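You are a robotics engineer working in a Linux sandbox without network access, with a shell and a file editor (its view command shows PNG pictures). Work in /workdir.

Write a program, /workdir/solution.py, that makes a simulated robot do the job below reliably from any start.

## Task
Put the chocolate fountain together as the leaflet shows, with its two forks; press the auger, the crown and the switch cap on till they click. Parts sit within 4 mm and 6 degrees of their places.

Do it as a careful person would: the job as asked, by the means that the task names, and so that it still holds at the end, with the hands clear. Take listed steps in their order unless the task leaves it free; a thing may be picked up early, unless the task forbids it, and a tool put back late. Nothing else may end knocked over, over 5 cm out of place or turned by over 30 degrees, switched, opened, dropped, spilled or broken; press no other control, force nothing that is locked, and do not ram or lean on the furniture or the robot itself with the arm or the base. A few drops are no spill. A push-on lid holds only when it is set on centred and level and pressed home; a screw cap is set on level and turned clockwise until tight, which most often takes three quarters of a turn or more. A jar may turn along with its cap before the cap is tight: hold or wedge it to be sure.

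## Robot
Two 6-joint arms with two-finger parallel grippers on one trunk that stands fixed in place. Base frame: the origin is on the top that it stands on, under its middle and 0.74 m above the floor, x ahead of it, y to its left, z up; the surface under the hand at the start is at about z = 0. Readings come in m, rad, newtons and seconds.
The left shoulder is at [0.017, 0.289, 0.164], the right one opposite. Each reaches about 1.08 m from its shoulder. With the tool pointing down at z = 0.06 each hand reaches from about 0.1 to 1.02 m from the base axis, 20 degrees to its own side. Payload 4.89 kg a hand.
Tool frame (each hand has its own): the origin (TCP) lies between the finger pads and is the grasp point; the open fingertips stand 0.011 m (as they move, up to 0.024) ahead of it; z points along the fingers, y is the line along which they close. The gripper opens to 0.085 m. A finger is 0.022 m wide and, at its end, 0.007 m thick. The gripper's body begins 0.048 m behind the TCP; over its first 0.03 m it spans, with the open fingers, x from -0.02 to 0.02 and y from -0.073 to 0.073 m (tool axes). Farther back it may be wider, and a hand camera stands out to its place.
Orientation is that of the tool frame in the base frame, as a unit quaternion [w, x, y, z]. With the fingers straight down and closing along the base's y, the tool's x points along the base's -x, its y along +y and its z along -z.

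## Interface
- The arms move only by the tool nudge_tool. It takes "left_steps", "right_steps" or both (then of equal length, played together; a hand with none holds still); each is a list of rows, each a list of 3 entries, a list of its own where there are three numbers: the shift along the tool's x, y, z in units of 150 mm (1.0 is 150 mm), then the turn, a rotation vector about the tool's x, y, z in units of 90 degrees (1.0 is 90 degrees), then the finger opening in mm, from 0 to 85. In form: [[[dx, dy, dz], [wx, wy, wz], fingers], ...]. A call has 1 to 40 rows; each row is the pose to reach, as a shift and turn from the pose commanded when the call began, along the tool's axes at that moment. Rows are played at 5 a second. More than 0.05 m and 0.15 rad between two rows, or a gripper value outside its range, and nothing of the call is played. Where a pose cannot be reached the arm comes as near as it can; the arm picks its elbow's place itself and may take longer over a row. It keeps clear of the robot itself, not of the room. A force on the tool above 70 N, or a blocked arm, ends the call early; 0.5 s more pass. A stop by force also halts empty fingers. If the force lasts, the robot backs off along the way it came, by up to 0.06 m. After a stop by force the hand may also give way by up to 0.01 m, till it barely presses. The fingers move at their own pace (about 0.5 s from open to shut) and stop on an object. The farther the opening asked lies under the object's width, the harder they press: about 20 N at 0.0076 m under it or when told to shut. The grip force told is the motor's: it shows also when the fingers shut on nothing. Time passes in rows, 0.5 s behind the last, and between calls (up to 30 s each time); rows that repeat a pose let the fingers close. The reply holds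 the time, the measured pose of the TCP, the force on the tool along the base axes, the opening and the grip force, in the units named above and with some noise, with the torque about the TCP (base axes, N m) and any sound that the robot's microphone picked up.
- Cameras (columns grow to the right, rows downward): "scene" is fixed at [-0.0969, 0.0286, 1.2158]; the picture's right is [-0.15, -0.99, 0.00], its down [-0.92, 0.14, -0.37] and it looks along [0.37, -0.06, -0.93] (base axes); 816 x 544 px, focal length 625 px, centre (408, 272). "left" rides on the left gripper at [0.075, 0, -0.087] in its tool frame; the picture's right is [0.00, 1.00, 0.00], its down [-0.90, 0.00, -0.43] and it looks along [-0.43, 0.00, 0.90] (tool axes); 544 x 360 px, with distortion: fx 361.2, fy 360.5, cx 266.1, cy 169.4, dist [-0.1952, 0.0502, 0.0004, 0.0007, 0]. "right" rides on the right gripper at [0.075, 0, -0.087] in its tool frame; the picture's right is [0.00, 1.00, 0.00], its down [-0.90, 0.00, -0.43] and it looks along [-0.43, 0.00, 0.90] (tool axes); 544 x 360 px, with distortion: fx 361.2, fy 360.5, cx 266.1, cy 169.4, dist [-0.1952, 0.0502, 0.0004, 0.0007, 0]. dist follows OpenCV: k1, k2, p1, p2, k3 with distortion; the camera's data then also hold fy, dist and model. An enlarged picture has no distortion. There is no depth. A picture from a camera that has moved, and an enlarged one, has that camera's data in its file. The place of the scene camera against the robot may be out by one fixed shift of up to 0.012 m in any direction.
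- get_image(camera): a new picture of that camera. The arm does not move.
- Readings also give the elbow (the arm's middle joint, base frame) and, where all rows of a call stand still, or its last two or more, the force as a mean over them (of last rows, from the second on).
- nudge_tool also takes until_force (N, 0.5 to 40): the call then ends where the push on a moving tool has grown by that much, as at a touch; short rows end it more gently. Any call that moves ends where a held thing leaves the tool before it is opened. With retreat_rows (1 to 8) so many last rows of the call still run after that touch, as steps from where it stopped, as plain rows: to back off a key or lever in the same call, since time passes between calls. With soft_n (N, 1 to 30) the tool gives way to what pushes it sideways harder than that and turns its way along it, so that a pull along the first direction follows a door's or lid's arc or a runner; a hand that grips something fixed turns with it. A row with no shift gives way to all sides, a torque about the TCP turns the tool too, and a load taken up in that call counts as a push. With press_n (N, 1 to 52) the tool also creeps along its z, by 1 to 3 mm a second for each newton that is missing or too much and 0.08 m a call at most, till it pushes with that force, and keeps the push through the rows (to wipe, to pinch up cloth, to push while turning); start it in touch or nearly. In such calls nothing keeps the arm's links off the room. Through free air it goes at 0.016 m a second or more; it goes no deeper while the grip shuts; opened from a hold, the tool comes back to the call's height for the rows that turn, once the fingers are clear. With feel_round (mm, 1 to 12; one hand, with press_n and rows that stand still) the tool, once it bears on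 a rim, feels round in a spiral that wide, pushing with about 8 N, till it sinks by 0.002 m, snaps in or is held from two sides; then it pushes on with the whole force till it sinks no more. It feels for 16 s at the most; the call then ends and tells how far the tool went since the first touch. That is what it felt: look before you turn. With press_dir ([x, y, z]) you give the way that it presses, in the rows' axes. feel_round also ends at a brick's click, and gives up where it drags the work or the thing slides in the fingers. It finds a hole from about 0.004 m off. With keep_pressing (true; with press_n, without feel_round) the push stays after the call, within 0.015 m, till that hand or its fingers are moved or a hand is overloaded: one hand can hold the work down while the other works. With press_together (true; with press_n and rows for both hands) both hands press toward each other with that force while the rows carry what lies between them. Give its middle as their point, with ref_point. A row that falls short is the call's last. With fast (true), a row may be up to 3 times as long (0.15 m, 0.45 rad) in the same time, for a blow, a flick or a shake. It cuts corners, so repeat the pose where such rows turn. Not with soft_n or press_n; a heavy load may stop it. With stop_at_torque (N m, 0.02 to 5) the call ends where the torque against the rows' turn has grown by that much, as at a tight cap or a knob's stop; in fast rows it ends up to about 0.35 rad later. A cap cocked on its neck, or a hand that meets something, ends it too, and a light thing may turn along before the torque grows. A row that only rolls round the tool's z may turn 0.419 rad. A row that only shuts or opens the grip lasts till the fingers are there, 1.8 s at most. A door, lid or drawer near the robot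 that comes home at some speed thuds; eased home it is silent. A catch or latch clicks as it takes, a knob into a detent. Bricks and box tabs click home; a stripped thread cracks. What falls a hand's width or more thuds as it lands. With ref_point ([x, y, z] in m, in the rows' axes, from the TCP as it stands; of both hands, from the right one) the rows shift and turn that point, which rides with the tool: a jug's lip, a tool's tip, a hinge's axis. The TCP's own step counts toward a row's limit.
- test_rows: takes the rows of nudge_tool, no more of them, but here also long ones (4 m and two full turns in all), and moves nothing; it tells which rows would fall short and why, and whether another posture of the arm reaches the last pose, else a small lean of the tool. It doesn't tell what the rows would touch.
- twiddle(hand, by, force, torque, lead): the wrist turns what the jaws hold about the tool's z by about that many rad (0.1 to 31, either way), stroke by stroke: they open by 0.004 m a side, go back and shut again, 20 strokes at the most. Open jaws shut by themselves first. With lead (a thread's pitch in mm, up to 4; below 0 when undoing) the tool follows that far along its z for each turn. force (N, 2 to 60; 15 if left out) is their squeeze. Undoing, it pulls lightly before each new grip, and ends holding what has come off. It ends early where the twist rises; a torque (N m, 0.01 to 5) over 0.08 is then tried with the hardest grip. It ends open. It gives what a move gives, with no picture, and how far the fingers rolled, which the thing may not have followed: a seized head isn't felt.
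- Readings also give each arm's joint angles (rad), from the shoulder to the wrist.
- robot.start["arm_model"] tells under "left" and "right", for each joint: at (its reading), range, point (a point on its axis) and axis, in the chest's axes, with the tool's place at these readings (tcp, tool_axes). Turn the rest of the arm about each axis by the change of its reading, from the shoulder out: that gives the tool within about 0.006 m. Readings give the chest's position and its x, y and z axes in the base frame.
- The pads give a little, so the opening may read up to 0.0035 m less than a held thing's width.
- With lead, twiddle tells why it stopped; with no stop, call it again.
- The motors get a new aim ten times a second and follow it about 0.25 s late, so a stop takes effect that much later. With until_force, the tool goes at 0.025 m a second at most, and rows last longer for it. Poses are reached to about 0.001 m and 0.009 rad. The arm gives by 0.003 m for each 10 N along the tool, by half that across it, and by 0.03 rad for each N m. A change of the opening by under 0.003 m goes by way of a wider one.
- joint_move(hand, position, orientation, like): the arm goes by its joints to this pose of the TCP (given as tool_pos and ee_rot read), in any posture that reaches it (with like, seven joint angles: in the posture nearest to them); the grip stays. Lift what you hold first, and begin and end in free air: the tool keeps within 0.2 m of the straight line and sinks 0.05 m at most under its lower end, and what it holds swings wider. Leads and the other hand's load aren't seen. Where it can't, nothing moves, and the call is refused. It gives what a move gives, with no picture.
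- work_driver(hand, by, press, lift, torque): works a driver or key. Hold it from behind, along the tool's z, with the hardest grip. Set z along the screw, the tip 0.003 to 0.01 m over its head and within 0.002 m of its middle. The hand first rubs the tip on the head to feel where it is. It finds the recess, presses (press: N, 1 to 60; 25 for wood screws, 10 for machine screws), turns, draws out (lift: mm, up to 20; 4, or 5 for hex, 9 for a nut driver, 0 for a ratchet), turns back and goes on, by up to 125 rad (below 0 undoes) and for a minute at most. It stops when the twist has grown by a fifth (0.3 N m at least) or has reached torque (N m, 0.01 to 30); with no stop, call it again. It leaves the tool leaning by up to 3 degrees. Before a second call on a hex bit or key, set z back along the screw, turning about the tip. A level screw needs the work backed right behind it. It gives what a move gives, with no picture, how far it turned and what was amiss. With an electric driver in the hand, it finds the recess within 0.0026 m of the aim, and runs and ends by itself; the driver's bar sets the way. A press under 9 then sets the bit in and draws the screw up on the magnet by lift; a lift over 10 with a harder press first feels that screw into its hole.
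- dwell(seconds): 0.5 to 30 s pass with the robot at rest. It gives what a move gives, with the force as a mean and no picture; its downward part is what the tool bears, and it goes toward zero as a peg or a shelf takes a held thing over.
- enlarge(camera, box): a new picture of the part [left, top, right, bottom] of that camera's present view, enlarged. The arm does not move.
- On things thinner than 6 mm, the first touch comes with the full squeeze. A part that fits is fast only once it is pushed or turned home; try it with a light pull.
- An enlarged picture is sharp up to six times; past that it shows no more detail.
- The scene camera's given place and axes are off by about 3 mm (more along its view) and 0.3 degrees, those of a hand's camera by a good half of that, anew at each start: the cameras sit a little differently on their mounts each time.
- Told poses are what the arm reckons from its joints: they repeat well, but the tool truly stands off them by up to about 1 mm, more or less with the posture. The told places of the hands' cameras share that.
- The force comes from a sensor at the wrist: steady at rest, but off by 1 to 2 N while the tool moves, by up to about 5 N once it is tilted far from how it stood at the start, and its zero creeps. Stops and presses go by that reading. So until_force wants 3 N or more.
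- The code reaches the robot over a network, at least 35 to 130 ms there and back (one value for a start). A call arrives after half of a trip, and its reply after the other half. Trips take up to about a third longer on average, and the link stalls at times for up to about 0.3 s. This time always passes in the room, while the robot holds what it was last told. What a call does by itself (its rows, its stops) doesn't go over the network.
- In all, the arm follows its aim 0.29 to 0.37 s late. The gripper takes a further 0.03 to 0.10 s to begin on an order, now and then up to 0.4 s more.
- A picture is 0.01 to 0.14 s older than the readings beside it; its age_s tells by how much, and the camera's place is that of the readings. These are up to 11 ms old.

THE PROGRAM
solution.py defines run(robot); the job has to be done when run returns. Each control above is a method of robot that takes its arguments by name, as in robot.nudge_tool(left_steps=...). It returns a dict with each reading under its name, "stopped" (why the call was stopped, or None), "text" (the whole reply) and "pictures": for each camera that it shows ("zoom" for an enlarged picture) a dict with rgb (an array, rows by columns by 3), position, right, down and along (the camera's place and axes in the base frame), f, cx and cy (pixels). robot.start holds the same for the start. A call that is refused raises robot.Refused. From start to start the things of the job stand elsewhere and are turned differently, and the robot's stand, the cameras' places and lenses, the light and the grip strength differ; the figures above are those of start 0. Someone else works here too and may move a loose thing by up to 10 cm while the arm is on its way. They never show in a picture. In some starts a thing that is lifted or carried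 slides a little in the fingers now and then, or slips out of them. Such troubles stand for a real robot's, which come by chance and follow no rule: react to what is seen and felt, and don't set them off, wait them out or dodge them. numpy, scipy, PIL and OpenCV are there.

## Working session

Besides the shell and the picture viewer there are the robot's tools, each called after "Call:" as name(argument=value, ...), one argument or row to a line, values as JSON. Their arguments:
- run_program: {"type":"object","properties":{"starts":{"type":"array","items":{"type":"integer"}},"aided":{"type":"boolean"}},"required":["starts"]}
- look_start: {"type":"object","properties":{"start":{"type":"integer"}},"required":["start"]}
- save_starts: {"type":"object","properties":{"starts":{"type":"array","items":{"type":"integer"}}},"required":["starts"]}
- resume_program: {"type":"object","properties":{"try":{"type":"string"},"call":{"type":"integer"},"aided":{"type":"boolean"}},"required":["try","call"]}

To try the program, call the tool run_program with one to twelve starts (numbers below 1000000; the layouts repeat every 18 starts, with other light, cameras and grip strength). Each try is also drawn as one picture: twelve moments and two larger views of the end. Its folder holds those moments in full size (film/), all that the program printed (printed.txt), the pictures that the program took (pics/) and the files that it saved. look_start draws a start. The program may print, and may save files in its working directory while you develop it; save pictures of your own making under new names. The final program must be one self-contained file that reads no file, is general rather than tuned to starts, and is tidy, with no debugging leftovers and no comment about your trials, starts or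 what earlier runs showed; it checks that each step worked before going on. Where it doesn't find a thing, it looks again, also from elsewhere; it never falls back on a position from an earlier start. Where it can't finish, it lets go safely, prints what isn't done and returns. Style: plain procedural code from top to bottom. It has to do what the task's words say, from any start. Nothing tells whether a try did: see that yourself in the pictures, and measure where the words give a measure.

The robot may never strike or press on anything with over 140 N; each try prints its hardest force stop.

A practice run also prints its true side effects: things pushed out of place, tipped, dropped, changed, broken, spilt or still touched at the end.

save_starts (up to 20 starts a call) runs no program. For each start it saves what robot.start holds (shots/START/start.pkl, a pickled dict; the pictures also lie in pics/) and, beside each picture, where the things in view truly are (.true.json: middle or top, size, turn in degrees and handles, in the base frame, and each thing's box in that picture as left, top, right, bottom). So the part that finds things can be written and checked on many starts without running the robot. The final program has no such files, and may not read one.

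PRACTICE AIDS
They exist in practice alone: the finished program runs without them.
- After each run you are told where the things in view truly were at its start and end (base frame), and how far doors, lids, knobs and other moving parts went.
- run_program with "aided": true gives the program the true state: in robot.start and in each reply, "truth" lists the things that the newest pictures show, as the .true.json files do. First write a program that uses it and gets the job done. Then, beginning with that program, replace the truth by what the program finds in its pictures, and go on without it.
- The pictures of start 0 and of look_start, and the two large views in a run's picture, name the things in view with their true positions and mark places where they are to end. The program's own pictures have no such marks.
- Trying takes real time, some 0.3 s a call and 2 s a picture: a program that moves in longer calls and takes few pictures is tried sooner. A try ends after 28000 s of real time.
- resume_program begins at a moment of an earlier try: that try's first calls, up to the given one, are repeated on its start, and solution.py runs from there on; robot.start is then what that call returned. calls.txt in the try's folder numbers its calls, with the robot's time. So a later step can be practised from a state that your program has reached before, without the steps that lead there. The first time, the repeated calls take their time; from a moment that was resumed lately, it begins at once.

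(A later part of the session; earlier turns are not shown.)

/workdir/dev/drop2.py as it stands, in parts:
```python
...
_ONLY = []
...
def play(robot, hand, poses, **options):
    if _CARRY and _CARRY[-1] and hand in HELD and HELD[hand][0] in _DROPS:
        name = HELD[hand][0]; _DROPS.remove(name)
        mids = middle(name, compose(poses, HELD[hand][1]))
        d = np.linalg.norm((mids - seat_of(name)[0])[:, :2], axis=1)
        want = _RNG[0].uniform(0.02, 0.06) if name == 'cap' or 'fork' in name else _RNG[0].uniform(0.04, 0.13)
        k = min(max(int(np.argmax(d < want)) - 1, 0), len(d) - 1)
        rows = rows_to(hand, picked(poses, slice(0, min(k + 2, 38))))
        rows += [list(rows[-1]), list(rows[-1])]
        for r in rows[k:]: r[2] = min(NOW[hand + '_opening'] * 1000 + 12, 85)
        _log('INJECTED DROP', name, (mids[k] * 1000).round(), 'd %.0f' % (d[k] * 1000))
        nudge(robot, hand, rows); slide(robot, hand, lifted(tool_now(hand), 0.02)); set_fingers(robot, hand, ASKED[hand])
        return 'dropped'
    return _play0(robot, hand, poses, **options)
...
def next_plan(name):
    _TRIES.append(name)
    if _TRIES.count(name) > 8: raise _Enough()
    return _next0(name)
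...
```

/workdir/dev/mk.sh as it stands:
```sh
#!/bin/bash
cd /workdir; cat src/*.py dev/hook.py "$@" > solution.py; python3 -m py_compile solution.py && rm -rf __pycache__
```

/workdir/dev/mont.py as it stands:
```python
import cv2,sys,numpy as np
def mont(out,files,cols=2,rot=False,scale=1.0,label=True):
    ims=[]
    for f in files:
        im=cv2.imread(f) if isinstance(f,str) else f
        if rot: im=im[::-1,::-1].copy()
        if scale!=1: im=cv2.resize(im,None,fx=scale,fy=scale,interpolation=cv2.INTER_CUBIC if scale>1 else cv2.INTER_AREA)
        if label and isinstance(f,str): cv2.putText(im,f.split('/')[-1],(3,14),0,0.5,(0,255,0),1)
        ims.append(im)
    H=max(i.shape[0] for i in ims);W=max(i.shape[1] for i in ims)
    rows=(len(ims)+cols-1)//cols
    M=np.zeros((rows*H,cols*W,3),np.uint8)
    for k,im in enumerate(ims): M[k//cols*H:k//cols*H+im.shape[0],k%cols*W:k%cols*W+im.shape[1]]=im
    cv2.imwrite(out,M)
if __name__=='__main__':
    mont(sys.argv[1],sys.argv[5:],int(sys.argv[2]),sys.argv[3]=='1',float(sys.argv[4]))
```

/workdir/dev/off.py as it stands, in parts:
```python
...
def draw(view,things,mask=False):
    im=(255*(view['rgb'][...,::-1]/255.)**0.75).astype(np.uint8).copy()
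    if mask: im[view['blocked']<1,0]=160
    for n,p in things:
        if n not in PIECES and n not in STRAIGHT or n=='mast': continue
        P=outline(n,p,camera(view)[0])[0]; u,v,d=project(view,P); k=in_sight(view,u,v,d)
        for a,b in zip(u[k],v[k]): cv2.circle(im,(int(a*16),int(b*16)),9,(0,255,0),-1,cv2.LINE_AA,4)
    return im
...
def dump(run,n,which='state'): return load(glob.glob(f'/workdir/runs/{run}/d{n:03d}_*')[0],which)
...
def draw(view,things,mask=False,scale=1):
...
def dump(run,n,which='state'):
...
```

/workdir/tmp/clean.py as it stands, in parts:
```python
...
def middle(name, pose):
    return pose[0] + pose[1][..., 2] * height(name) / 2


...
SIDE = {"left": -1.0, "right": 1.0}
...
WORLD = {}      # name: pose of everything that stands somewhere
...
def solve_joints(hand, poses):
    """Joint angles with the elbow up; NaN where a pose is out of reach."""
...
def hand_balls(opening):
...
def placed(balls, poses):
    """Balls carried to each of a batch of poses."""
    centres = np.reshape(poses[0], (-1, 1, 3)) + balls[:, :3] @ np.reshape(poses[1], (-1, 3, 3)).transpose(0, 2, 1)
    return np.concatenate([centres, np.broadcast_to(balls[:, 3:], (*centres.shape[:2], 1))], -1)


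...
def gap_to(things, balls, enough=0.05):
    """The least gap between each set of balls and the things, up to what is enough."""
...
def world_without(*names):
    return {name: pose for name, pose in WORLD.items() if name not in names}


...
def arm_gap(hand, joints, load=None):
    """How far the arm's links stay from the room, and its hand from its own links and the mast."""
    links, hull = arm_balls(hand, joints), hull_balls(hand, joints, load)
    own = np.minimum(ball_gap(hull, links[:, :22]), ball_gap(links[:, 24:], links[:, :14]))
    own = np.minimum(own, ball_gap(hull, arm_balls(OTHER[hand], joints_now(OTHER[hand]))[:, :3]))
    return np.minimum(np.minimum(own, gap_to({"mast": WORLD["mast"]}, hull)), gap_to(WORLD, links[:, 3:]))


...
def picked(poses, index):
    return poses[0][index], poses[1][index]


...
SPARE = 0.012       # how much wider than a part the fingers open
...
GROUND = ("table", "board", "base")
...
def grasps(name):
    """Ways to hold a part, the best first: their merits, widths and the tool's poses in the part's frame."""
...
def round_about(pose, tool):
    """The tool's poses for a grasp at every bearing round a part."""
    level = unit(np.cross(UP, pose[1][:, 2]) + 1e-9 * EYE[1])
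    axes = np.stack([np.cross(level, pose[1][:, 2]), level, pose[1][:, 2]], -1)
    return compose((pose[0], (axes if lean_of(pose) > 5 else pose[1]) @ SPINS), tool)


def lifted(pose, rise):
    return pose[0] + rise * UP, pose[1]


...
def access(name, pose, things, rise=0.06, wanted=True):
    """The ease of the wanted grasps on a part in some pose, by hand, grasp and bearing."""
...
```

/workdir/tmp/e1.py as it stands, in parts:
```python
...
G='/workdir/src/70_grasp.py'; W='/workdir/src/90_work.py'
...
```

Call:
run_program(
  starts=[0,1,7,26],
  aided=true,
)

```text
start 0: the program ran to its end; ended at 893 s after 438 calls; force stops 0; side effects: none; picture: runs/022_start0/film.png
truly, at the start (base frame, m): fountain basin middle [0.246, 0.383, 0.032], turned 72.0 degrees; fountain tower middle [0.451, 0.316, 0.08], turned -111.0 degrees; large tier middle [0.138, -0.181, 0.03], turned -101.0 degrees; middle tier middle [0.419, 0.172, 0.031], turned -87.0 degrees; small tier middle [0.304, -0.35, 0.026], turned 58.0 degrees; dipping fork middle [0.329, -0.23, 0.075], turned -90.0 degrees; dipping fork middle [0.379, -0.29, 0.075], turned -90.0 degrees; auger middle [0.418, -0.205, 0.078], turned -90.0 degrees; fountain crown middle [0.15, 0.016, 0.027], turned -169.0 degrees; switch cap middle [0.307, -0.176, 0.024], turned -10.0 degrees; fountain leaflet middle [0.597, 0.048, 0.133], turned -89.0 degrees; fountain base middle [0.283, 0.04, 0.056], turned -90.0 degrees; walnut board middle [0.303, 0.04, 0.033], turned -90.0 degrees
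truly, at the end (base frame, m): fountain basin middle [0.282, 0.041, 0.09], turned 132.0 degrees; fountain tower middle [0.283, 0.04, 0.142], turned -111.0 degrees; large tier middle [0.284, 0.041, 0.123], turned -101.0 degrees; middle tier middle [0.283, 0.041, 0.153], turned -87.0 degrees; small tier middle [0.283, 0.041, 0.181], turned 60.0 degrees; dipping fork middle [0.258, -0.067, 0.089], turned -68.0 degrees; dipping fork middle [0.307, -0.067, 0.089], turned -21.0 degrees; auger middle [0.283, 0.04, 0.148], turned -90.0 degrees; fountain crown middle [0.283, 0.04, 0.211], turned -79.0 degrees; switch cap middle [0.283, 0.146, 0.04], turned -10.0 degrees
The fountain is put together.

start 1: the program ran to its end; ended at 1162 s after 689 calls; force stops 0; side effects: none; picture: runs/022_start1/film.png
truly, at the start (base frame, m): fountain basin middle [0.239, 0.285, 0.032], turned 175.0 degrees; fountain tower middle [0.458, 0.287, 0.08], turned -80.0 degrees; large tier middle [0.263, -0.255, 0.031], turned 33.0 degrees; middle tier middle [0.47, 0.174, 0.031], turned 90.0 degrees; small tier middle [0.557, -0.249, 0.016], turned 43.0 degrees; dipping fork middle [0.379, -0.23, 0.075], turned -90.0 degrees; dipping fork middle [0.429, -0.29, 0.075], turned -90.0 degrees; auger middle [0.468, -0.205, 0.078], turned -90.0 degrees; fountain crown middle [0.491, 0.015, 0.027], turned -14.0 degrees; switch cap middle [0.369, -0.129, 0.024], turned -141.0 degrees; fountain leaflet middle [0.641, 0.035, 0.133], turned -88.0 degrees; fountain base middle [0.333, 0.04, 0.056], turned -90.0 degrees; walnut board middle [0.353, 0.04, 0.033], turned -90.0 degrees
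truly, at the end (base frame, m): fountain basin middle [0.333, 0.04, 0.09], turned 175.0 degrees; fountain tower middle [0.334, 0.04, 0.142], turned -80.0 degrees; large tier middle [0.334, 0.04, 0.123], turned -47.0 degrees; middle tier middle [0.334, 0.04, 0.153], turned 91.0 degrees; small tier middle [0.334, 0.04, 0.181], turned 43.0 degrees; dipping fork middle [0.309, -0.068, 0.089], turned -37.0 degrees; dipping fork middle [0.541, -0.111, 0.005], turned -1.0 degrees; auger middle [0.333, 0.04, 0.148], turned -90.0 degrees; fountain crown middle [0.334, 0.04, 0.211], turned -15.0 degrees; switch cap middle [0.333, 0.146, 0.04], turned -141.0 degrees
Not put on: yellow fork

start 7: the program ran to its end; ended at 884 s after 437 calls; force stops 0; side effects: none; picture: runs/022_start7/film.png
truly, at the start (base frame, m): fountain basin middle [0.232, 0.316, 0.032], turned 10.0 degrees; fountain tower middle [0.423, 0.34, 0.08], turned -109.0 degrees; middle tier middle [0.451, 0.21, 0.031], turned -90.0 degrees; small tier middle [0.477, -0.044, 0.031], turned -149.0 degrees; dipping fork middle [0.379, -0.23, 0.075], turned -90.0 degrees; dipping fork middle [0.429, -0.29, 0.075], turned -90.0 degrees; auger middle [0.468, -0.205, 0.078], turned -90.0 degrees; fountain crown middle [0.21, 0.044, 0.027], turned -94.0 degrees; switch cap middle [0.212, -0.019, 0.024], turned -159.0 degrees; fountain leaflet middle [0.64, 0.04, 0.133], turned -90.0 degrees; fountain base middle [0.333, 0.04, 0.056], turned -90.0 degrees; walnut board middle [0.353, 0.04, 0.033], turned -90.0 degrees
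truly, at the end (base frame, m): fountain basin middle [0.333, 0.039, 0.09], turned 10.0 degrees; fountain tower middle [0.333, 0.04, 0.142], turned -109.0 degrees; large tier middle [0.333, 0.04, 0.123], turned -115.0 degrees; middle tier middle [0.332, 0.04, 0.153], turned -90.0 degrees; small tier middle [0.333, 0.04, 0.181], turned -149.0 degrees; dipping fork middle [0.31, -0.069, 0.089], turned 55.0 degrees; dipping fork middle [0.358, -0.067, 0.089], turned -52.0 degrees; auger middle [0.333, 0.04, 0.148], turned -90.0 degrees; fountain crown middle [0.333, 0.04, 0.211], turned -93.0 degrees; switch cap middle [0.333, 0.146, 0.04], turned -158.0 degrees
The fountain is put together.

start 26: the program ran to its end; ended at 947 s after 544 calls; force stops 0; side effects: none; picture: runs/022_start26/film.png
truly, at the start (base frame, m): fountain basin middle [0.263, 0.299, 0.032], turned 160.0 degrees; fountain tower middle [0.418, 0.262, 0.08], turned 144.0 degrees; large tier middle [0.197, -0.281, 0.031], turned -20.0 degrees; middle tier middle [0.544, 0.294, 0.025], turned -130.0 degrees; small tier middle [0.443, -0.17, 0.031], turned -90.0 degrees; dipping fork middle [0.379, -0.28, 0.075], turned -90.0 degrees; dipping fork middle [0.429, -0.34, 0.075], turned -90.0 degrees; auger middle [0.468, -0.255, 0.078], turned -90.0 degrees; fountain crown middle [0.465, 0.016, 0.027], turned -105.0 degrees; switch cap middle [0.173, -0.066, 0.009], turned -137.0 degrees; fountain leaflet middle [0.641, -0.082, 0.133], turned -89.0 degrees; fountain base middle [0.333, -0.01, 0.056], turned -90.0 degrees; walnut board middle [0.353, -0.01, 0.033], turned -90.0 degrees
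truly, at the end (base frame, m): fountain basin middle [0.332, -0.01, 0.09], turned 160.0 degrees; fountain tower middle [0.333, -0.009, 0.142], turned 144.0 degrees; large tier middle [0.333, -0.009, 0.123], turned -20.0 degrees; middle tier middle [0.332, -0.01, 0.153], turned -171.0 degrees; small tier middle [0.333, -0.009, 0.181], turned -90.0 degrees; dipping fork middle [0.197, -0.347, 0.021], turned -80.0 degrees; dipping fork middle [0.429, -0.34, 0.075], turned -90.0 degrees; auger middle [0.333, -0.01, 0.148], turned -90.0 degrees; fountain crown middle [0.333, -0.009, 0.211], turned -105.0 degrees; switch cap middle [0.333, 0.096, 0.04], turned 13.0 degrees
Not put on: green fork, yellow fork
```

```bash
cd /workdir; for s in 0 1 7 26; do echo "--- $s"; sed -n '/INJECTED/,$p' runs/022_start$s/log.txt | grep -E "INJECTED|examine|next_plan|take|FAIL|set_down|insert|seen_seated|GAVE" | sed -E 's/: r[0-9-].*//; s/ (green|yellow) fork q.*//' | cut -c1-130 | head -24; done
```

```text
--- 0
 303  590    INJECTED DROP green fork [ 286. -122.  159.] d 61
 306  595   travel  FAILED left None 
 306  595  carry #64 FAILED 
 342  656  examine #67 right green fork True mid [ 244.8 -118.2   21. ] t90.0
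 342  656  next_plan #68 green fork: green fork right -3.2 tilt 90 goal None (26s)
 350  700  take #70 green fork True open 12.2/12.0 F20
 358  720  insert  True off [-0.1  0.   1.8] 
 361  724  seen_seated #73 green fork True
 371  743  examine #74 left yellow fork True mid [ 379.7 -289.6   74.7] t1.6
 371  743  next_plan #75 yellow fork: yellow fork left 3.4 tilt 0 goal None 
 379  759  take #77 yellow fork True open 12.2/12.0 F20
 380  759    INJECTED DROP yellow fork [ 333. -123.  163.] d 61
 383  765   travel  FAILED left None 
 383  765  carry #78 FAILED 
 417  822  examine #81 right yellow fork True mid [ 353.5 -154.4   20.9] t90.0
 417  822  next_plan #82 yellow fork: yellow fork right -2.7 tilt 90 goal None (31s)
 425  863  take #84 yellow fork True open 12.2/12.0 F20
 433  884  insert  True off [0.7 0.1 2.3] 
 436  888  seen_seated #87 yellow fork True
--- 1
 302  557    INJECTED DROP green fork [325. -98. 157.] d 33
 305  562   travel  FAILED left None 
 305  562  carry #64 FAILED 
 322  589  examine #66 left green fork False mid [309.7 -68.4  87.7] t0.0
 373  652  examine #69 right green fork True mid [ 319.4 -470.9    5.9] t90.0
 373  652  next_plan #70 green fork: green fork right -3.3 tilt 90 goal [ 652.6 -342.7    5.9] t90.0 (27s)
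 381  691  take #72 green fork True open 8.8/9.0 F41
 392  711  set_down  True [ 652.6 -342.7    5.9] t90.0 
 434  764  examine #75 right green fork True mid [ 593.1 -341.1    5.9] t90.0
 434  764  next_plan #76 green fork: green fork right -2.5 tilt 80 goal None (26s)
 442  803  take #78 green fork True open 12.1/12.0 F40
 450  822  insert  True off [-0.2 -0.7  0.9] 
 453  826  seen_seated #81 green fork True
 461  842  examine #82 left yellow fork True mid [ 429.2 -290.5   74.7] t2.1
 461  842  next_plan #83 yellow fork: yellow fork left 3.4 tilt 0 goal None 
 471  860  take #85 yellow fork True open 12.1/12.0 F41
 472  860    INJECTED DROP yellow fork [ 385. -124.  163.] d 62
 475  866   travel  FAILED left None 
 475  866  carry #86 FAILED 
 511  918  examine #89 right yellow fork True mid [ 541.5 -111.8    6. ] t90.0
 511  918  next_plan #90 yellow fork: None 
 555  975  examine #92 right yellow fork True mid [ 541.3 -111.9    6. ] t90.0
 555  975  next_plan #93 yellow fork: None 
 567  994  examine #94 right yellow fork True mid [ 541.4 -112.     6. ] t90.0
--- 7
 300  578    INJECTED DROP green fork [ 335. -123.  159.] d 61
 303  584   travel  FAILED left None 
 303  584  carry #64 FAILED 
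 339  646  examine #67 right green fork True mid [ 182.8 -240.3   17.3] t102.3
 339  646  next_plan #68 green fork: green fork right -2.0 tilt -40 goal None (34s)
 348  694  take #70 green fork True open 11.5/11.4 F43
 357  723  insert  True off [0.6 0.2 1.4] 
 360  727  seen_seated #73 green fork True
 368  745  examine #74 left yellow fork True mid [ 427.8 -290.6   74.7] t1.7
 368  745  next_plan #75 yellow fork: yellow fork left 3.4 tilt -0 goal None 
 378  765  take #77 yellow fork True open 11.9/12.0 F43
 379  765    INJECTED DROP yellow fork [ 383. -124.  163.] d 62
 382  770   travel  FAILED left None 
 382  770  carry #78 FAILED 
 416  823  examine #81 right yellow fork True mid [ 347.7 -231.    21. ] t90.0
 416  823  next_plan #82 yellow fork: yellow fork right -2.8 tilt 90 goal None (19s)
 424  856  take #84 yellow fork True open 11.9/12.0 F43
 432  876  insert  True off [0.4 0.4 0.9] 
 435  879  seen_seated #87 yellow fork True
--- 26
 319  612    INJECTED DROP green fork [ 324. -148.  158.] d 33
 322  618   travel  FAILED left None 
 322  618  carry #64 FAILED 
 341  654  examine #66 right green fork False mid [ 308.6 -118.    87.7] t0.0
 368  694  examine #68 left green fork True mid [ 196.6 -347.    20.4] t105.3
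 368  694  next_plan #69 green fork: None 
 410  748  examine #71 right green fork True mid [ 196.1 -347.2   20.5] t106.0
 410  748  next_plan #72 green fork: None 
 422  772  examine #73 right green fork True mid [ 196.1 -347.1   20.7] t105.6
 422  772  next_plan #74 green fork: None 
 434  794  examine #75 right green fork True mid [ 196.  -347.1   20.4] t105.6
 434  794  next_plan #76 green fork: None 
 476  849  examine #78 right green fork True mid [ 196.2 -347.3   20.4] t105.4
 476  849  next_plan #79 green fork: None 
 488  868  examine #80 right green fork True mid [ 195.9 -347.2   20.6] t105.8
 488  868  next_plan #81 green fork: None 
 500  889  examine #82 right green fork True mid [ 196.2 -347.1   20.5] t105.6
 500  889  next_plan #83 green fork: None 
 542  942  examine #85 right green fork True mid [ 196.2 -347.1   20.6] t105.9
 542  942 GAVE UP green fork
```

```bash
cd /workdir && export OMP_NUM_THREADS=1 OPENBLAS_NUM_THREADS=1
cat > tmp/p5.py <<'E'
exec(open('/workdir/dev/off.py').read())
ims=[]
for run,n,name in (('022_start1',89,'yellow fork'),('022_start26',68,'green fork')):
    d=dump(run,n); ims+=[draw(v,{name:WORLD[name]}) for v in d['views'][:2]]
    print(middle(name,WORLD[name]),WORLD[name][1][:,2],'leaflet',WORLD['leaflet'][0],'board',WORLD['board'][0])
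    things=world_without(name); m,w,t=grasps(name); rows=[]
    for k in range(len(m)):
        P=round_about(WORLD[name],picked(t,k)); G={}
        for o in things:
            G[o]=np.min([gap_to({o:things[o]},placed(hand_balls(round(op,3)),lifted(P,up))) for up,op in ((0,w[k]),(0,w[k]+SPARE),(0.03,w[k]+SPARE))],0)*(2 if o in GROUND else 1)
        g=np.min(list(G.values()),0)
        for j in np.argsort(-g)[:3]:
            A=t[1][k]; q={h:solve_joints(h,picked(P,[j])) for h in SIDE}
            rows.append((g[j],m[k],w[k],np.degrees(np.arctan2(A[2,0],-A[2,2])),j,min(G,key=lambda o:G[o][j]),{h:round(float(arm_gap(h,q[h])[0])*1000) for h in SIDE if np.isfinite(q[h]).all()}))
    for r in sorted(rows,key=lambda r:-r[0])[:8]: print('gap %.1f merit %.1f w %.1f tilt %.0f'%(r[0]*1000,r[1],r[2]*1000,r[3]),*r[4:])
    print('takes',np.isfinite(access(name,WORLD[name],things)).sum())
mont('tmp/a.png',ims,4)
E
python3 tmp/p5.py
```

```text
[ 0.5415 -0.1118  0.006 ] [-0.0027  1.      0.    ] leaflet [0.5442 0.0298 0.    ] board [0.3522 0.0368 0.    ]
gap -8.2 merit -0.9 w 9.0 tilt 100 16 leaflet {'left': 43, 'right': 50}
gap -8.2 merit -0.9 w 9.0 tilt -100 34 leaflet {'left': 43, 'right': 50}
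gap -8.2 merit -1.4 w 9.0 tilt 110 16 leaflet {'left': 50, 'right': 50}
gap -8.2 merit -1.4 w 9.0 tilt -110 34 leaflet {'left': 50, 'right': 50}
gap -8.3 merit 0.2 w 9.0 tilt 90 16 leaflet {'left': 8, 'right': 50}
gap -8.3 merit 0.2 w 9.0 tilt -90 34 leaflet {'left': 8, 'right': 50}
gap -8.3 merit -0.7 w 9.0 tilt 70 16 leaflet {'left': -38, 'right': 41}
gap -8.3 merit -0.7 w 9.0 tilt -70 34 leaflet {'left': -38, 'right': 41}
takes 0
[ 0.1966 -0.347   0.0204] [-0.9513 -0.1605 -0.2633] leaflet [ 0.5443 -0.0847  0.    ] board [ 0.3521 -0.0119  0.    ]
gap 7.5 merit 0.7 w 12.0 tilt -100 35 green holder {'left': -18}
gap 7.5 merit 0.7 w 12.0 tilt 100 17 green holder {'left': -46}
gap 5.8 merit 0.7 w 12.0 tilt -100 0 green holder {'left': -7}
gap 5.8 merit 0.7 w 12.0 tilt 100 18 green holder {'left': -29}
gap 5.6 merit 1.2 w 12.0 tilt -90 0 table {'left': -26}
gap 5.6 merit 1.2 w 12.0 tilt 90 18 table {'left': -37}
gap 4.4 merit 1.0 w 12.0 tilt -80 0 table {'left': -47}
gap 4.4 merit 1.0 w 12.0 tilt 80 18 table {'left': -47}
takes 0
```

View /workdir/tmp/a.png

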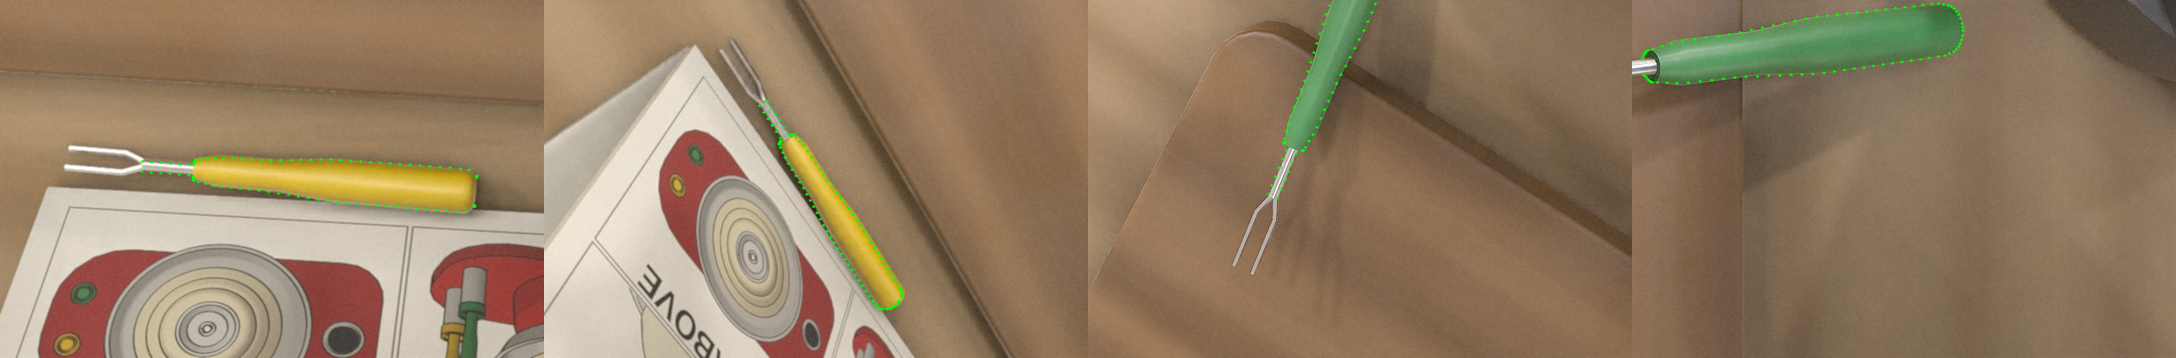

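```bash
cd /workdir && cat > dev/only.py <<'E'
_ONLY[:] = ['cap', 'basin', 'auger', 'tower']
_put1 = put_on
def put_on(robot, name):
    return name != 'large tier' and _put1(robot, name)
_run2 = run
def run(robot):
    seed = int(np.asarray(robot.start['pictures']['scene']['rgb'], np.int64).sum()) % 4
    if seed: _ONLY.remove('basin')
    if seed == 3: _ONLY.remove('cap')
    _run2(robot)
E
sed -i 's/_RNG\[0\].uniform(0.04, 0.13)/_RNG[0].uniform(0.02, 0.09)/; s/_TRIES.count(name) > 8/_TRIES.count(name) > 5/' dev/drop2.py; dev/mk.sh dev/drop2.py dev/only.py
```

```text
(no output)
```

Call:
run_program(
  starts=[0,1,2,3,9,29,34,35],
  aided=true,
)

```text
start 0: the program ran to its end; ended at 3561 s after 2666 calls; force stops 0; side effects: none; picture: runs/023_start0/film.png
truly, at the start (base frame, m): fountain basin middle [0.246, 0.383, 0.032], turned 72.0 degrees; fountain tower middle [0.451, 0.316, 0.08], turned -111.0 degrees; large tier middle [0.138, -0.181, 0.03], turned -101.0 degrees; middle tier middle [0.419, 0.172, 0.031], turned -87.0 degrees; small tier middle [0.304, -0.35, 0.026], turned 58.0 degrees; dipping fork middle [0.329, -0.23, 0.075], turned -90.0 degrees; dipping fork middle [0.379, -0.29, 0.075], turned -90.0 degrees; auger middle [0.418, -0.205, 0.078], turned -90.0 degrees; fountain crown middle [0.15, 0.016, 0.027], turned -169.0 degrees; switch cap middle [0.307, -0.176, 0.024], turned -10.0 degrees; fountain leaflet middle [0.597, 0.048, 0.133], turned -89.0 degrees; fountain base middle [0.283, 0.04, 0.056], turned -90.0 degrees; walnut board middle [0.303, 0.04, 0.033], turned -90.0 degrees
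truly, at the end (base frame, m): fountain basin middle [0.246, 0.383, 0.032], turned 72.0 degrees; fountain tower middle [0.451, 0.316, 0.08], turned -111.0 degrees; large tier middle [0.133, -0.181, 0.029], turned -101.0 degrees; middle tier middle [0.419, 0.172, 0.031], turned -87.0 degrees; small tier middle [0.304, -0.353, 0.025], turned 58.0 degrees; dipping fork middle [0.329, -0.23, 0.075], turned -90.0 degrees; dipping fork middle [0.379, -0.29, 0.075], turned -90.0 degrees; auger middle [0.418, -0.205, 0.078], turned -90.0 degrees; fountain crown middle [0.15, 0.016, 0.027], turned -169.0 degrees; switch cap middle [0.161, 0.218, 0.024], turned 172.0 degrees
Not put on: cap, basin, auger, tower, large tier, middle tier, small tier, crown, green fork, yellow fork

start 1: the program ran to its end; ended at 1099 s after 591 calls; force stops 0; side effects: none; picture: runs/023_start1/film.png
truly, at the start (base frame, m): fountain basin middle [0.239, 0.285, 0.032], turned 175.0 degrees; fountain tower middle [0.458, 0.287, 0.08], turned -80.0 degrees; large tier middle [0.263, -0.255, 0.031], turned 33.0 degrees; middle tier middle [0.47, 0.174, 0.031], turned 90.0 degrees; small tier middle [0.557, -0.249, 0.016], turned 43.0 degrees; dipping fork middle [0.379, -0.23, 0.075], turned -90.0 degrees; dipping fork middle [0.429, -0.29, 0.075], turned -90.0 degrees; auger middle [0.468, -0.205, 0.078], turned -90.0 degrees; fountain crown middle [0.491, 0.015, 0.027], turned -14.0 degrees; switch cap middle [0.369, -0.129, 0.024], turned -141.0 degrees; fountain leaflet middle [0.641, 0.035, 0.133], turned -88.0 degrees; fountain base middle [0.333, 0.04, 0.056], turned -90.0 degrees; walnut board middle [0.353, 0.04, 0.033], turned -90.0 degrees
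truly, at the end (base frame, m): fountain basin middle [0.333, 0.04, 0.09], turned 175.0 degrees; fountain tower middle [0.333, 0.039, 0.142], turned -68.0 degrees; large tier middle [0.263, -0.255, 0.031], turned 33.0 degrees; middle tier middle [0.47, 0.174, 0.031], turned 90.0 degrees; small tier middle [0.557, -0.249, 0.016], turned 43.0 degrees; dipping fork middle [0.379, -0.23, 0.075], turned -90.0 degrees; dipping fork middle [0.429, -0.29, 0.075], turned -90.0 degrees; auger middle [0.333, 0.04, 0.148], turned -82.0 degrees; fountain crown middle [0.491, 0.015, 0.027], turned -14.0 degrees; switch cap middle [0.333, 0.146, 0.04], turned -68.0 degrees
Not put on: large tier, middle tier, small tier, crown, green fork, yellow fork

start 2: the program ran to its end; ended at 883 s after 518 calls; force stops 0; side effects: none; picture: runs/023_start2/film.png
truly, at the start (base frame, m): fountain basin middle [0.262, 0.273, 0.032], turned 175.0 degrees; fountain tower middle [0.477, 0.382, 0.08], turned -124.0 degrees; large tier middle [0.231, -0.243, 0.031], turned 171.0 degrees; middle tier middle [0.473, 0.226, 0.031], turned 172.0 degrees; small tier middle [0.443, -0.12, 0.031], turned -90.0 degrees; dipping fork middle [0.379, -0.23, 0.075], turned -90.0 degrees; dipping fork middle [0.429, -0.29, 0.075], turned -90.0 degrees; auger middle [0.468, -0.205, 0.078], turned -90.0 degrees; fountain crown middle [0.179, -0.088, 0.02], turned -108.0 degrees; switch cap middle [0.51, -0.117, 0.024], turned 107.0 degrees; fountain leaflet middle [0.646, 0.028, 0.133], turned -90.0 degrees; fountain base middle [0.333, 0.04, 0.056], turned -90.0 degrees; walnut board middle [0.353, 0.04, 0.033], turned -90.0 degrees
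truly, at the end (base frame, m): fountain basin middle [0.333, 0.04, 0.09], turned 174.0 degrees; fountain tower middle [0.477, 0.382, 0.08], turned -124.0 degrees; large tier middle [0.231, -0.243, 0.031], turned 171.0 degrees; middle tier middle [0.473, 0.226, 0.031], turned 172.0 degrees; small tier middle [0.443, -0.12, 0.031], turned -90.0 degrees; dipping fork middle [0.379, -0.23, 0.075], turned -90.0 degrees; dipping fork middle [0.429, -0.29, 0.075], turned -90.0 degrees; auger middle [0.388, -0.034, 0.092], turned -82.0 degrees; fountain crown middle [0.179, -0.088, 0.02], turned -108.0 degrees; switch cap middle [0.333, 0.146, 0.04], turned 127.0 degrees
Not put on: auger, tower, large tier, middle tier, small tier, crown, green fork, yellow fork

start 3: the program ran to its end; ended at 730 s after 436 calls; force stops 0; side effects: none; picture: runs/023_start3/film.png
truly, at the start (base frame, m): fountain basin middle [0.342, 0.388, 0.032], turned -93.0 degrees; fountain tower middle [0.479, 0.378, 0.08], turned 17.0 degrees; large tier middle [0.259, -0.252, 0.031], turned 98.0 degrees; middle tier middle [0.451, 0.21, 0.031], turned -90.0 degrees; small tier middle [0.514, -0.332, 0.025], turned 174.0 degrees; dipping fork middle [0.379, -0.23, 0.075], turned -90.0 degrees; dipping fork middle [0.429, -0.29, 0.075], turned -90.0 degrees; auger middle [0.468, -0.205, 0.078], turned -90.0 degrees; fountain crown middle [0.483, -0.059, 0.027], turned 165.0 degrees; switch cap middle [0.236, 0.235, 0.024], turned 144.0 degrees; fountain leaflet middle [0.639, 0.12, 0.133], turned -93.0 degrees; fountain base middle [0.333, 0.04, 0.056], turned -90.0 degrees; walnut board middle [0.353, 0.04, 0.033], turned -90.0 degrees
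truly, at the end (base frame, m): fountain basin middle [0.333, 0.04, 0.09], turned -93.0 degrees; fountain tower middle [0.53, 0.14, 0.025], turned 3.0 degrees; large tier middle [0.259, -0.252, 0.031], turned 98.0 degrees; middle tier middle [0.453, 0.216, 0.031], turned -89.0 degrees; small tier middle [0.514, -0.332, 0.025], turned 174.0 degrees; dipping fork middle [0.379, -0.23, 0.075], turned -90.0 degrees; dipping fork middle [0.429, -0.29, 0.075], turned -90.0 degrees; auger middle [0.333, 0.04, 0.148], turned -84.0 degrees; fountain crown middle [0.483, -0.059, 0.027], turned 165.0 degrees; switch cap middle [0.333, 0.146, 0.04], turned 144.0 degrees
Not put on: tower, large tier, middle tier, small tier, crown, green fork, yellow fork

start 9: the program ran to its end; ended at 828 s after 440 calls; force stops 0; side effects: none; picture: runs/023_start9/film.png
truly, at the start (base frame, m): fountain basin middle [0.212, 0.272, 0.032], turned 179.0 degrees; fountain tower middle [0.419, 0.366, 0.08], turned -18.0 degrees; large tier middle [0.331, -0.35, 0.027], turned 81.0 degrees; middle tier middle [0.482, 0.237, 0.031], turned -91.0 degrees; small tier middle [0.471, -0.056, 0.031], turned -30.0 degrees; dipping fork middle [0.379, -0.23, 0.075], turned -90.0 degrees; dipping fork middle [0.429, -0.29, 0.075], turned -90.0 degrees; auger middle [0.468, -0.205, 0.078], turned -90.0 degrees; fountain crown middle [0.168, -0.015, 0.021], turned 84.0 degrees; switch cap middle [0.354, -0.133, 0.024], turned 97.0 degrees; fountain leaflet middle [0.649, 0.059, 0.133], turned -90.0 degrees; fountain base middle [0.333, 0.04, 0.056], turned -90.0 degrees; walnut board middle [0.353, 0.04, 0.033], turned -90.0 degrees
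truly, at the end (base frame, m): fountain basin middle [0.332, 0.04, 0.09], turned 179.0 degrees; fountain tower middle [0.332, 0.039, 0.142], turned -19.0 degrees; large tier middle [0.331, -0.35, 0.027], turned 81.0 degrees; middle tier middle [0.482, 0.237, 0.031], turned -91.0 degrees; small tier middle [0.471, -0.056, 0.031], turned -30.0 degrees; dipping fork middle [0.379, -0.23, 0.075], turned -90.0 degrees; dipping fork middle [0.429, -0.29, 0.075], turned -90.0 degrees; auger middle [0.333, 0.04, 0.148], turned -87.0 degrees; fountain crown middle [0.168, -0.015, 0.021], turned 84.0 degrees; switch cap middle [0.333, 0.146, 0.04], turned 97.0 degrees
Not put on: large tier, middle tier, small tier, crown, green fork, yellow fork

start 29: the program ran to its end; ended at 1044 s after 540 calls; force stops 0; side effects: none; picture: runs/023_start29/film.png
truly, at the start (base frame, m): fountain basin middle [0.226, 0.265, 0.032], turned -64.0 degrees; fountain tower middle [0.451, 0.286, 0.08], turned 28.0 degrees; large tier middle [0.168, -0.107, 0.027], turned -93.0 degrees; middle tier middle [0.446, 0.177, 0.031], turned 10.0 degrees; small tier middle [0.522, -0.427, 0.025], turned 121.0 degrees; dipping fork middle [0.379, -0.33, 0.075], turned -90.0 degrees; dipping fork middle [0.429, -0.39, 0.075], turned -90.0 degrees; auger middle [0.468, -0.305, 0.078], turned -90.0 degrees; fountain crown middle [0.482, -0.082, 0.027], turned -23.0 degrees; switch cap middle [0.507, 0.032, 0.024], turned -165.0 degrees; fountain leaflet middle [0.636, -0.074, 0.133], turned -90.0 degrees; fountain base middle [0.333, -0.06, 0.056], turned -90.0 degrees; walnut board middle [0.353, -0.06, 0.033], turned -90.0 degrees
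truly, at the end (base frame, m): fountain basin middle [0.332, -0.059, 0.09], turned -64.0 degrees; fountain tower middle [0.332, -0.059, 0.142], turned -87.0 degrees; large tier middle [0.168, -0.107, 0.027], turned -93.0 degrees; middle tier middle [0.446, 0.178, 0.031], turned 10.0 degrees; small tier middle [0.522, -0.427, 0.025], turned 121.0 degrees; dipping fork middle [0.379, -0.33, 0.075], turned -90.0 degrees; dipping fork middle [0.43, -0.39, 0.075], turned -90.0 degrees; auger middle [0.333, -0.06, 0.148], turned -60.0 degrees; fountain crown middle [0.482, -0.082, 0.027], turned -23.0 degrees; switch cap middle [0.333, 0.046, 0.04], turned -145.0 degrees
Not put on: large tier, middle tier, small tier, crown, green fork, yellow fork

start 34: the program ran to its end; ended at 821 s after 454 calls; force stops 0; side effects: none; picture: runs/023_start34/film.png
truly, at the start (base frame, m): fountain basin middle [0.309, 0.384, 0.032], turned -98.0 degrees; fountain tower middle [0.477, 0.408, 0.08], turned -115.0 degrees; large tier middle [0.167, -0.198, 0.026], turned 144.0 degrees; middle tier middle [0.451, 0.21, 0.031], turned -90.0 degrees; small tier middle [0.467, -0.369, 0.016], turned 108.0 degrees; dipping fork middle [0.379, -0.23, 0.075], turned -90.0 degrees; dipping fork middle [0.429, -0.29, 0.075], turned -90.0 degrees; auger middle [0.468, -0.205, 0.078], turned -90.0 degrees; fountain crown middle [0.491, -0.275, 0.027], turned 77.0 degrees; switch cap middle [0.354, -0.179, 0.024], turned 10.0 degrees; fountain leaflet middle [0.645, 0.057, 0.133], turned -90.0 degrees; fountain base middle [0.333, 0.04, 0.056], turned -90.0 degrees; walnut board middle [0.353, 0.04, 0.033], turned -90.0 degrees
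truly, at the end (base frame, m): fountain basin middle [0.332, 0.041, 0.09], turned -99.0 degrees; fountain tower middle [0.333, 0.041, 0.142], turned 116.0 degrees; large tier middle [0.167, -0.198, 0.026], turned 144.0 degrees; middle tier middle [0.451, 0.21, 0.031], turned -90.0 degrees; small tier middle [0.467, -0.369, 0.016], turned 108.0 degrees; dipping fork middle [0.379, -0.23, 0.075], turned -90.0 degrees; dipping fork middle [0.429, -0.29, 0.075], turned -90.0 degrees; auger middle [0.333, 0.04, 0.148], turned -81.0 degrees; fountain crown middle [0.491, -0.275, 0.027], turned 77.0 degrees; switch cap middle [0.333, 0.146, 0.04], turned 47.0 degrees
Not put on: large tier, middle tier, small tier, crown, green fork, yellow fork

start 35: the program ran to its end; ended at 1067 s after 619 calls; force stops 0; side effects: none; picture: runs/023_start35/film.png
truly, at the start (base frame, m): fountain basin middle [0.243, 0.276, 0.032], turned 18.0 degrees; fountain tower middle [0.537, 0.264, 0.065], turned 75.0 degrees; large tier middle [0.162, -0.276, 0.026], turned -118.0 degrees; middle tier middle [0.451, 0.153, 0.031], turned 110.0 degrees; small tier middle [0.443, -0.22, 0.031], turned -90.0 degrees; dipping fork middle [0.379, -0.33, 0.075], turned -90.0 degrees; dipping fork middle [0.43, -0.39, 0.075], turned -90.0 degrees; auger middle [0.468, -0.305, 0.078], turned -90.0 degrees; fountain crown middle [0.369, -0.403, 0.027], turned -78.0 degrees; switch cap middle [0.176, -0.029, 0.009], turned 105.0 degrees; fountain leaflet middle [0.638, -0.135, 0.133], turned -93.0 degrees; fountain base middle [0.333, -0.06, 0.056], turned -90.0 degrees; walnut board middle [0.353, -0.06, 0.033], turned -90.0 degrees
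truly, at the end (base frame, m): fountain basin middle [0.333, -0.061, 0.09], turned 18.0 degrees; fountain tower middle [0.333, -0.061, 0.142], turned 25.0 degrees; large tier middle [0.162, -0.276, 0.026], turned -118.0 degrees; middle tier middle [0.451, 0.153, 0.031], turned 110.0 degrees; small tier middle [0.443, -0.22, 0.031], turned -90.0 degrees; dipping fork middle [0.379, -0.33, 0.075], turned -90.0 degrees; dipping fork middle [0.429, -0.39, 0.075], turned -90.0 degrees; auger middle [0.333, -0.061, 0.148], turned -70.0 degrees; fountain crown middle [0.369, -0.403, 0.027], turned -78.0 degrees; switch cap middle [0.333, 0.045, 0.04], turned -148.0 degrees
Not put on: large tier, middle tier, small tier, crown, green fork, yellow fork
```

```bash
cd /workdir; for s in 0 1 2 3 9 29 34 35; do echo "--- $s"; sed -n '/INJECTED/,$p' runs/023_start$s/log.txt | grep -E "INJECTED|TRUTH|examine|next_plan.*None$|take.*False|PRESS|GAVE|=====" | sed -E 's/: r[0-9-].*//; s/ F[0-9]+ .*//; s/^ *([0-9]+) +[0-9]+ +/\1 /' | grep -v "goal None" | cut -c1-95 | awk '{k=$2} k!=p || c<2 {print} {c=(k==p)?c+1:0; p=k}' | head -$([ $s = 0 ] && echo 18 || echo 16); done
```

```text
--- 0
87 INJECTED DROP cap [344. 110. 130.] d 71
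110 TRUTH cap {((0.452, 0.055, 0.024), 180)}
118 examine #11 right cap True mid [452.8  55.9  23.5] t0.0
796 examine #30 right cap True mid [161.9 219.1  23.5] t0.0
1344 examine #48 right cap True mid [162.7 218.8  23.5] t0.0
2664 GAVE UP cap
--- 1
81 INJECTED DROP cap [348. 112. 123.] d 36
105 examine #10 right cap False mid [333.1 145.   40. ] t0.0
116 TRUTH cap {((0.422, 0.137, 0.028), 87)}
128 examine #12 left cap True mid [422. 136.  28.] t90.0
193 examine #18 right cap True mid [451.7  79.4  28. ] t90.0
228 examine #23 right cap True mid [372.1 236.6  28. ] t90.0
251 put_on  ===== cap True (133s)
257 examine #32 right basin True mid [240.3 284.6  32. ] t0.0
276 put_on  ===== basin True (7s)
286 examine #39 left auger True mid [ 468.7 -205.5   77.3] t0.0
295 INJECTED DROP auger [370. -10. 191.] d 61
320 TRUTH auger {((0.388, -0.037, 0.092), 0)}
328 examine #46 right auger False mid [499.5 -19.5  26.4] t90.0
336 examine #47 left auger False mid [422.    5.1  26.4] t90.0
342 examine #48 left auger False mid [504.1 209.7  26.4] t90.0
404 TRUTH auger {((0.388, -0.037, 0.092), 0)}
--- 2
81 INJECTED DROP cap [381. 100. 120.] d 66
106 TRUTH cap {((0.399, 0.083, 0.038), 0)}
112 examine #11 left cap False mid [324.  229.7  28. ] t90.0
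124 examine #12 left cap True mid [397.8  83.3  37.4] t0.4
146 put_on  ===== cap True (17s)
154 examine #19 right basin True mid [261.1 272.9  32. ] t0.0
163 INJECTED DROP basin [330.  97. 168.] d 58
194 TRUTH basin {((0.263, 0.276, 0.032), 0)}
200 examine #26 right basin True mid [261.8 276.   32. ] t0.0
219 put_on  ===== basin True (22s)
229 examine #33 left auger True mid [ 467.1 -205.1   77.3] t0.0
238 INJECTED DROP auger [369.  -9. 191.] d 62
261 TRUTH auger {((0.388, -0.034, 0.092), 0)}
269 examine #40 right auger False mid [197.8 -84.8  77.3] t0.0
279 examine #41 left auger False mid [ 179.3 -120.3   11.4] t90.0
285 examine #42 left auger False mid [513.8 192.9  26.4] t90.0
--- 3
134 INJECTED DROP auger [370. -10. 191.] d 62
159 TRUTH auger {((0.389, -0.037, 0.092), 0)}
167 examine #25 right auger False mid [528.6 -88.1  11.4] t90.0
175 examine #26 left auger False mid [421.    4.5  26.4] t90.0
183 examine #27 right auger False mid [484.1 -92.   26.4] t90.0
245 TRUTH auger {((0.389, -0.037, 0.092), 0)}
251 examine #33 left auger True mid [389.  -37.6  91.7] t0.1
270 put_on  ===== auger True (67s)
276 examine #40 left tower True mid [479.2 377.4  80. ] t0.0
285 INJECTED DROP tower [380.  88. 315.] d 68
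312 TRUTH tower {((0.53, 0.14, 0.025), 99)}
326 examine #47 left tower True mid [530.6 139.   25.6] t99.3
368 examine #50 left tower True mid [530.7 139.   25.5] t99.3
380 examine #52 left tower True mid [530.5 139.1  25.1] t99.4
434 GAVE UP tower
--- 9
134 INJECTED DROP auger [385. -34. 191.] d 90
159 TRUTH auger {((0.397, -0.053, 0.092), 0)}
167 examine #25 right auger False mid [420.4 -30.8  26.4] t90.0
173 examine #26 right auger False mid [430.8   0.1  26.4] t90.0
181 examine #27 left auger False mid [408.2 -71.   77.3] t0.0
245 TRUTH auger {((0.397, -0.053, 0.092), 0)}
251 examine #32 left auger True mid [396.7 -53.2  91.5] t0.0
270 put_on  ===== auger True (77s)
280 examine #39 right tower True mid [418.1 365.   80. ] t0.0
291 INJECTED DROP tower [372. 119. 309.] d 89
322 TRUTH tower {((0.382, 0.143, 0.094), 0)}
328 examine #46 right tower False mid [174.5 -47.6  20.3] t95.0
338 examine #47 left tower False mid [214.7 -28.9  35.3] t95.0
346 examine #48 right tower False mid [193.5 -38.8  35.3] t95.0
412 TRUTH tower {((0.382, 0.143, 0.094), 0)}
418 examine #54 right tower True mid [381.1 141.8  94.2] t0.0
--- 29
82 INJECTED DROP cap [399.  34.  87.] d 67
107 TRUTH cap {((0.421, 0.032, 0.024), 0)}
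115 examine #11 right cap True mid [420.4  31.9  23.5] t0.0
178 examine #74 right cap True mid [332.6  45.7  39.6] t0.5
184 press_home  PRESS cap True 
184 put_on  ===== cap True (41s)
196 examine #75 right basin True mid [225.  264.3  32. ] t0.0
213 put_on  ===== basin True (7s)
219 examine #82 right auger True mid [ 467.7 -305.1   77.3] t0.0
228 INJECTED DROP auger [ 380. -112.  205.] d 70
257 TRUTH auger {((0.394, -0.127, 0.092), 1)}
263 examine #89 right auger False mid [ 528.7 -275.    11.4] t90.0
273 examine #90 left auger False mid [ 242.5 -290.6   26.4] t90.0
279 examine #91 left auger False mid [ 205.7 -164.    26.4] t90.0
345 TRUTH auger {((0.394, -0.127, 0.092), 1)}
355 examine #97 left auger True mid [ 394.1 -127.5   91.3] t0.6
--- 34
164 INJECTED DROP auger [386. -32. 191.] d 90
189 TRUTH auger {((0.398, -0.047, 0.092), 0)}
195 examine #30 left auger True mid [405.1 -54.4  77.3] t0.0
202 take #32 auger False open 28.1/8.0
238 examine #34 right auger True mid [400.4 -49.7  77.1] t5.6
241 take #36 auger False open 20.4/8.0
247 examine #37 right auger True mid [400.  -46.2  82.9] t3.7
252 take #39 auger False open 20.4/8.0
260 examine #40 right auger True mid [399.3 -46.9  91.6] t0.1
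279 put_on  ===== auger True (46s)
287 examine #47 left tower True mid [477.5 408.6  80. ] t0.0
296 INJECTED DROP tower [362.  69. 314.] d 40
318 examine #53 right tower False mid [333.4  41.  142. ] t0.0
329 TRUTH tower {((0.305, 0.079, 0.119), 84)}
339 examine #55 left tower False mid [ 229.2 -153.7   35.3] t95.0
345 examine #56 left tower False mid [241.9  73.8  35.3] t95.0
--- 35
81 INJECTED DROP cap [309.  29. 113.] d 30
106 TRUTH cap {((0.303, 0.026, 0.038), 0)}
112 examine #11 left cap False mid [235.6 204.   31. ] t119.7
118 examine #12 left cap False mid [286.9 217.7  29.1] t78.3
124 examine #13 left cap False mid [174.6 208.2  15.8] t127.8
188 TRUTH cap {((0.303, 0.026, 0.038), 0)}
196 examine #19 right cap True mid [303.7  26.8  36.9] t0.5
216 put_on  ===== cap True (52s)
225 examine #26 right basin True mid [243.5 276.4  32. ] t0.0
246 put_on  ===== basin True (8s)
252 examine #33 right auger True mid [ 468.9 -304.5   77.3] t0.0
261 INJECTED DROP auger [ 381. -111.  205.] d 70
290 TRUTH auger {((0.48, -0.094, 0.026), 90)}
298 examine #40 left auger True mid [523.  -96.7  67.1] t5.9
303 take #42 auger False open 20.1/8.0
339 examine #44 left auger False mid [523.  -96.7  70.6] t5.9
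```

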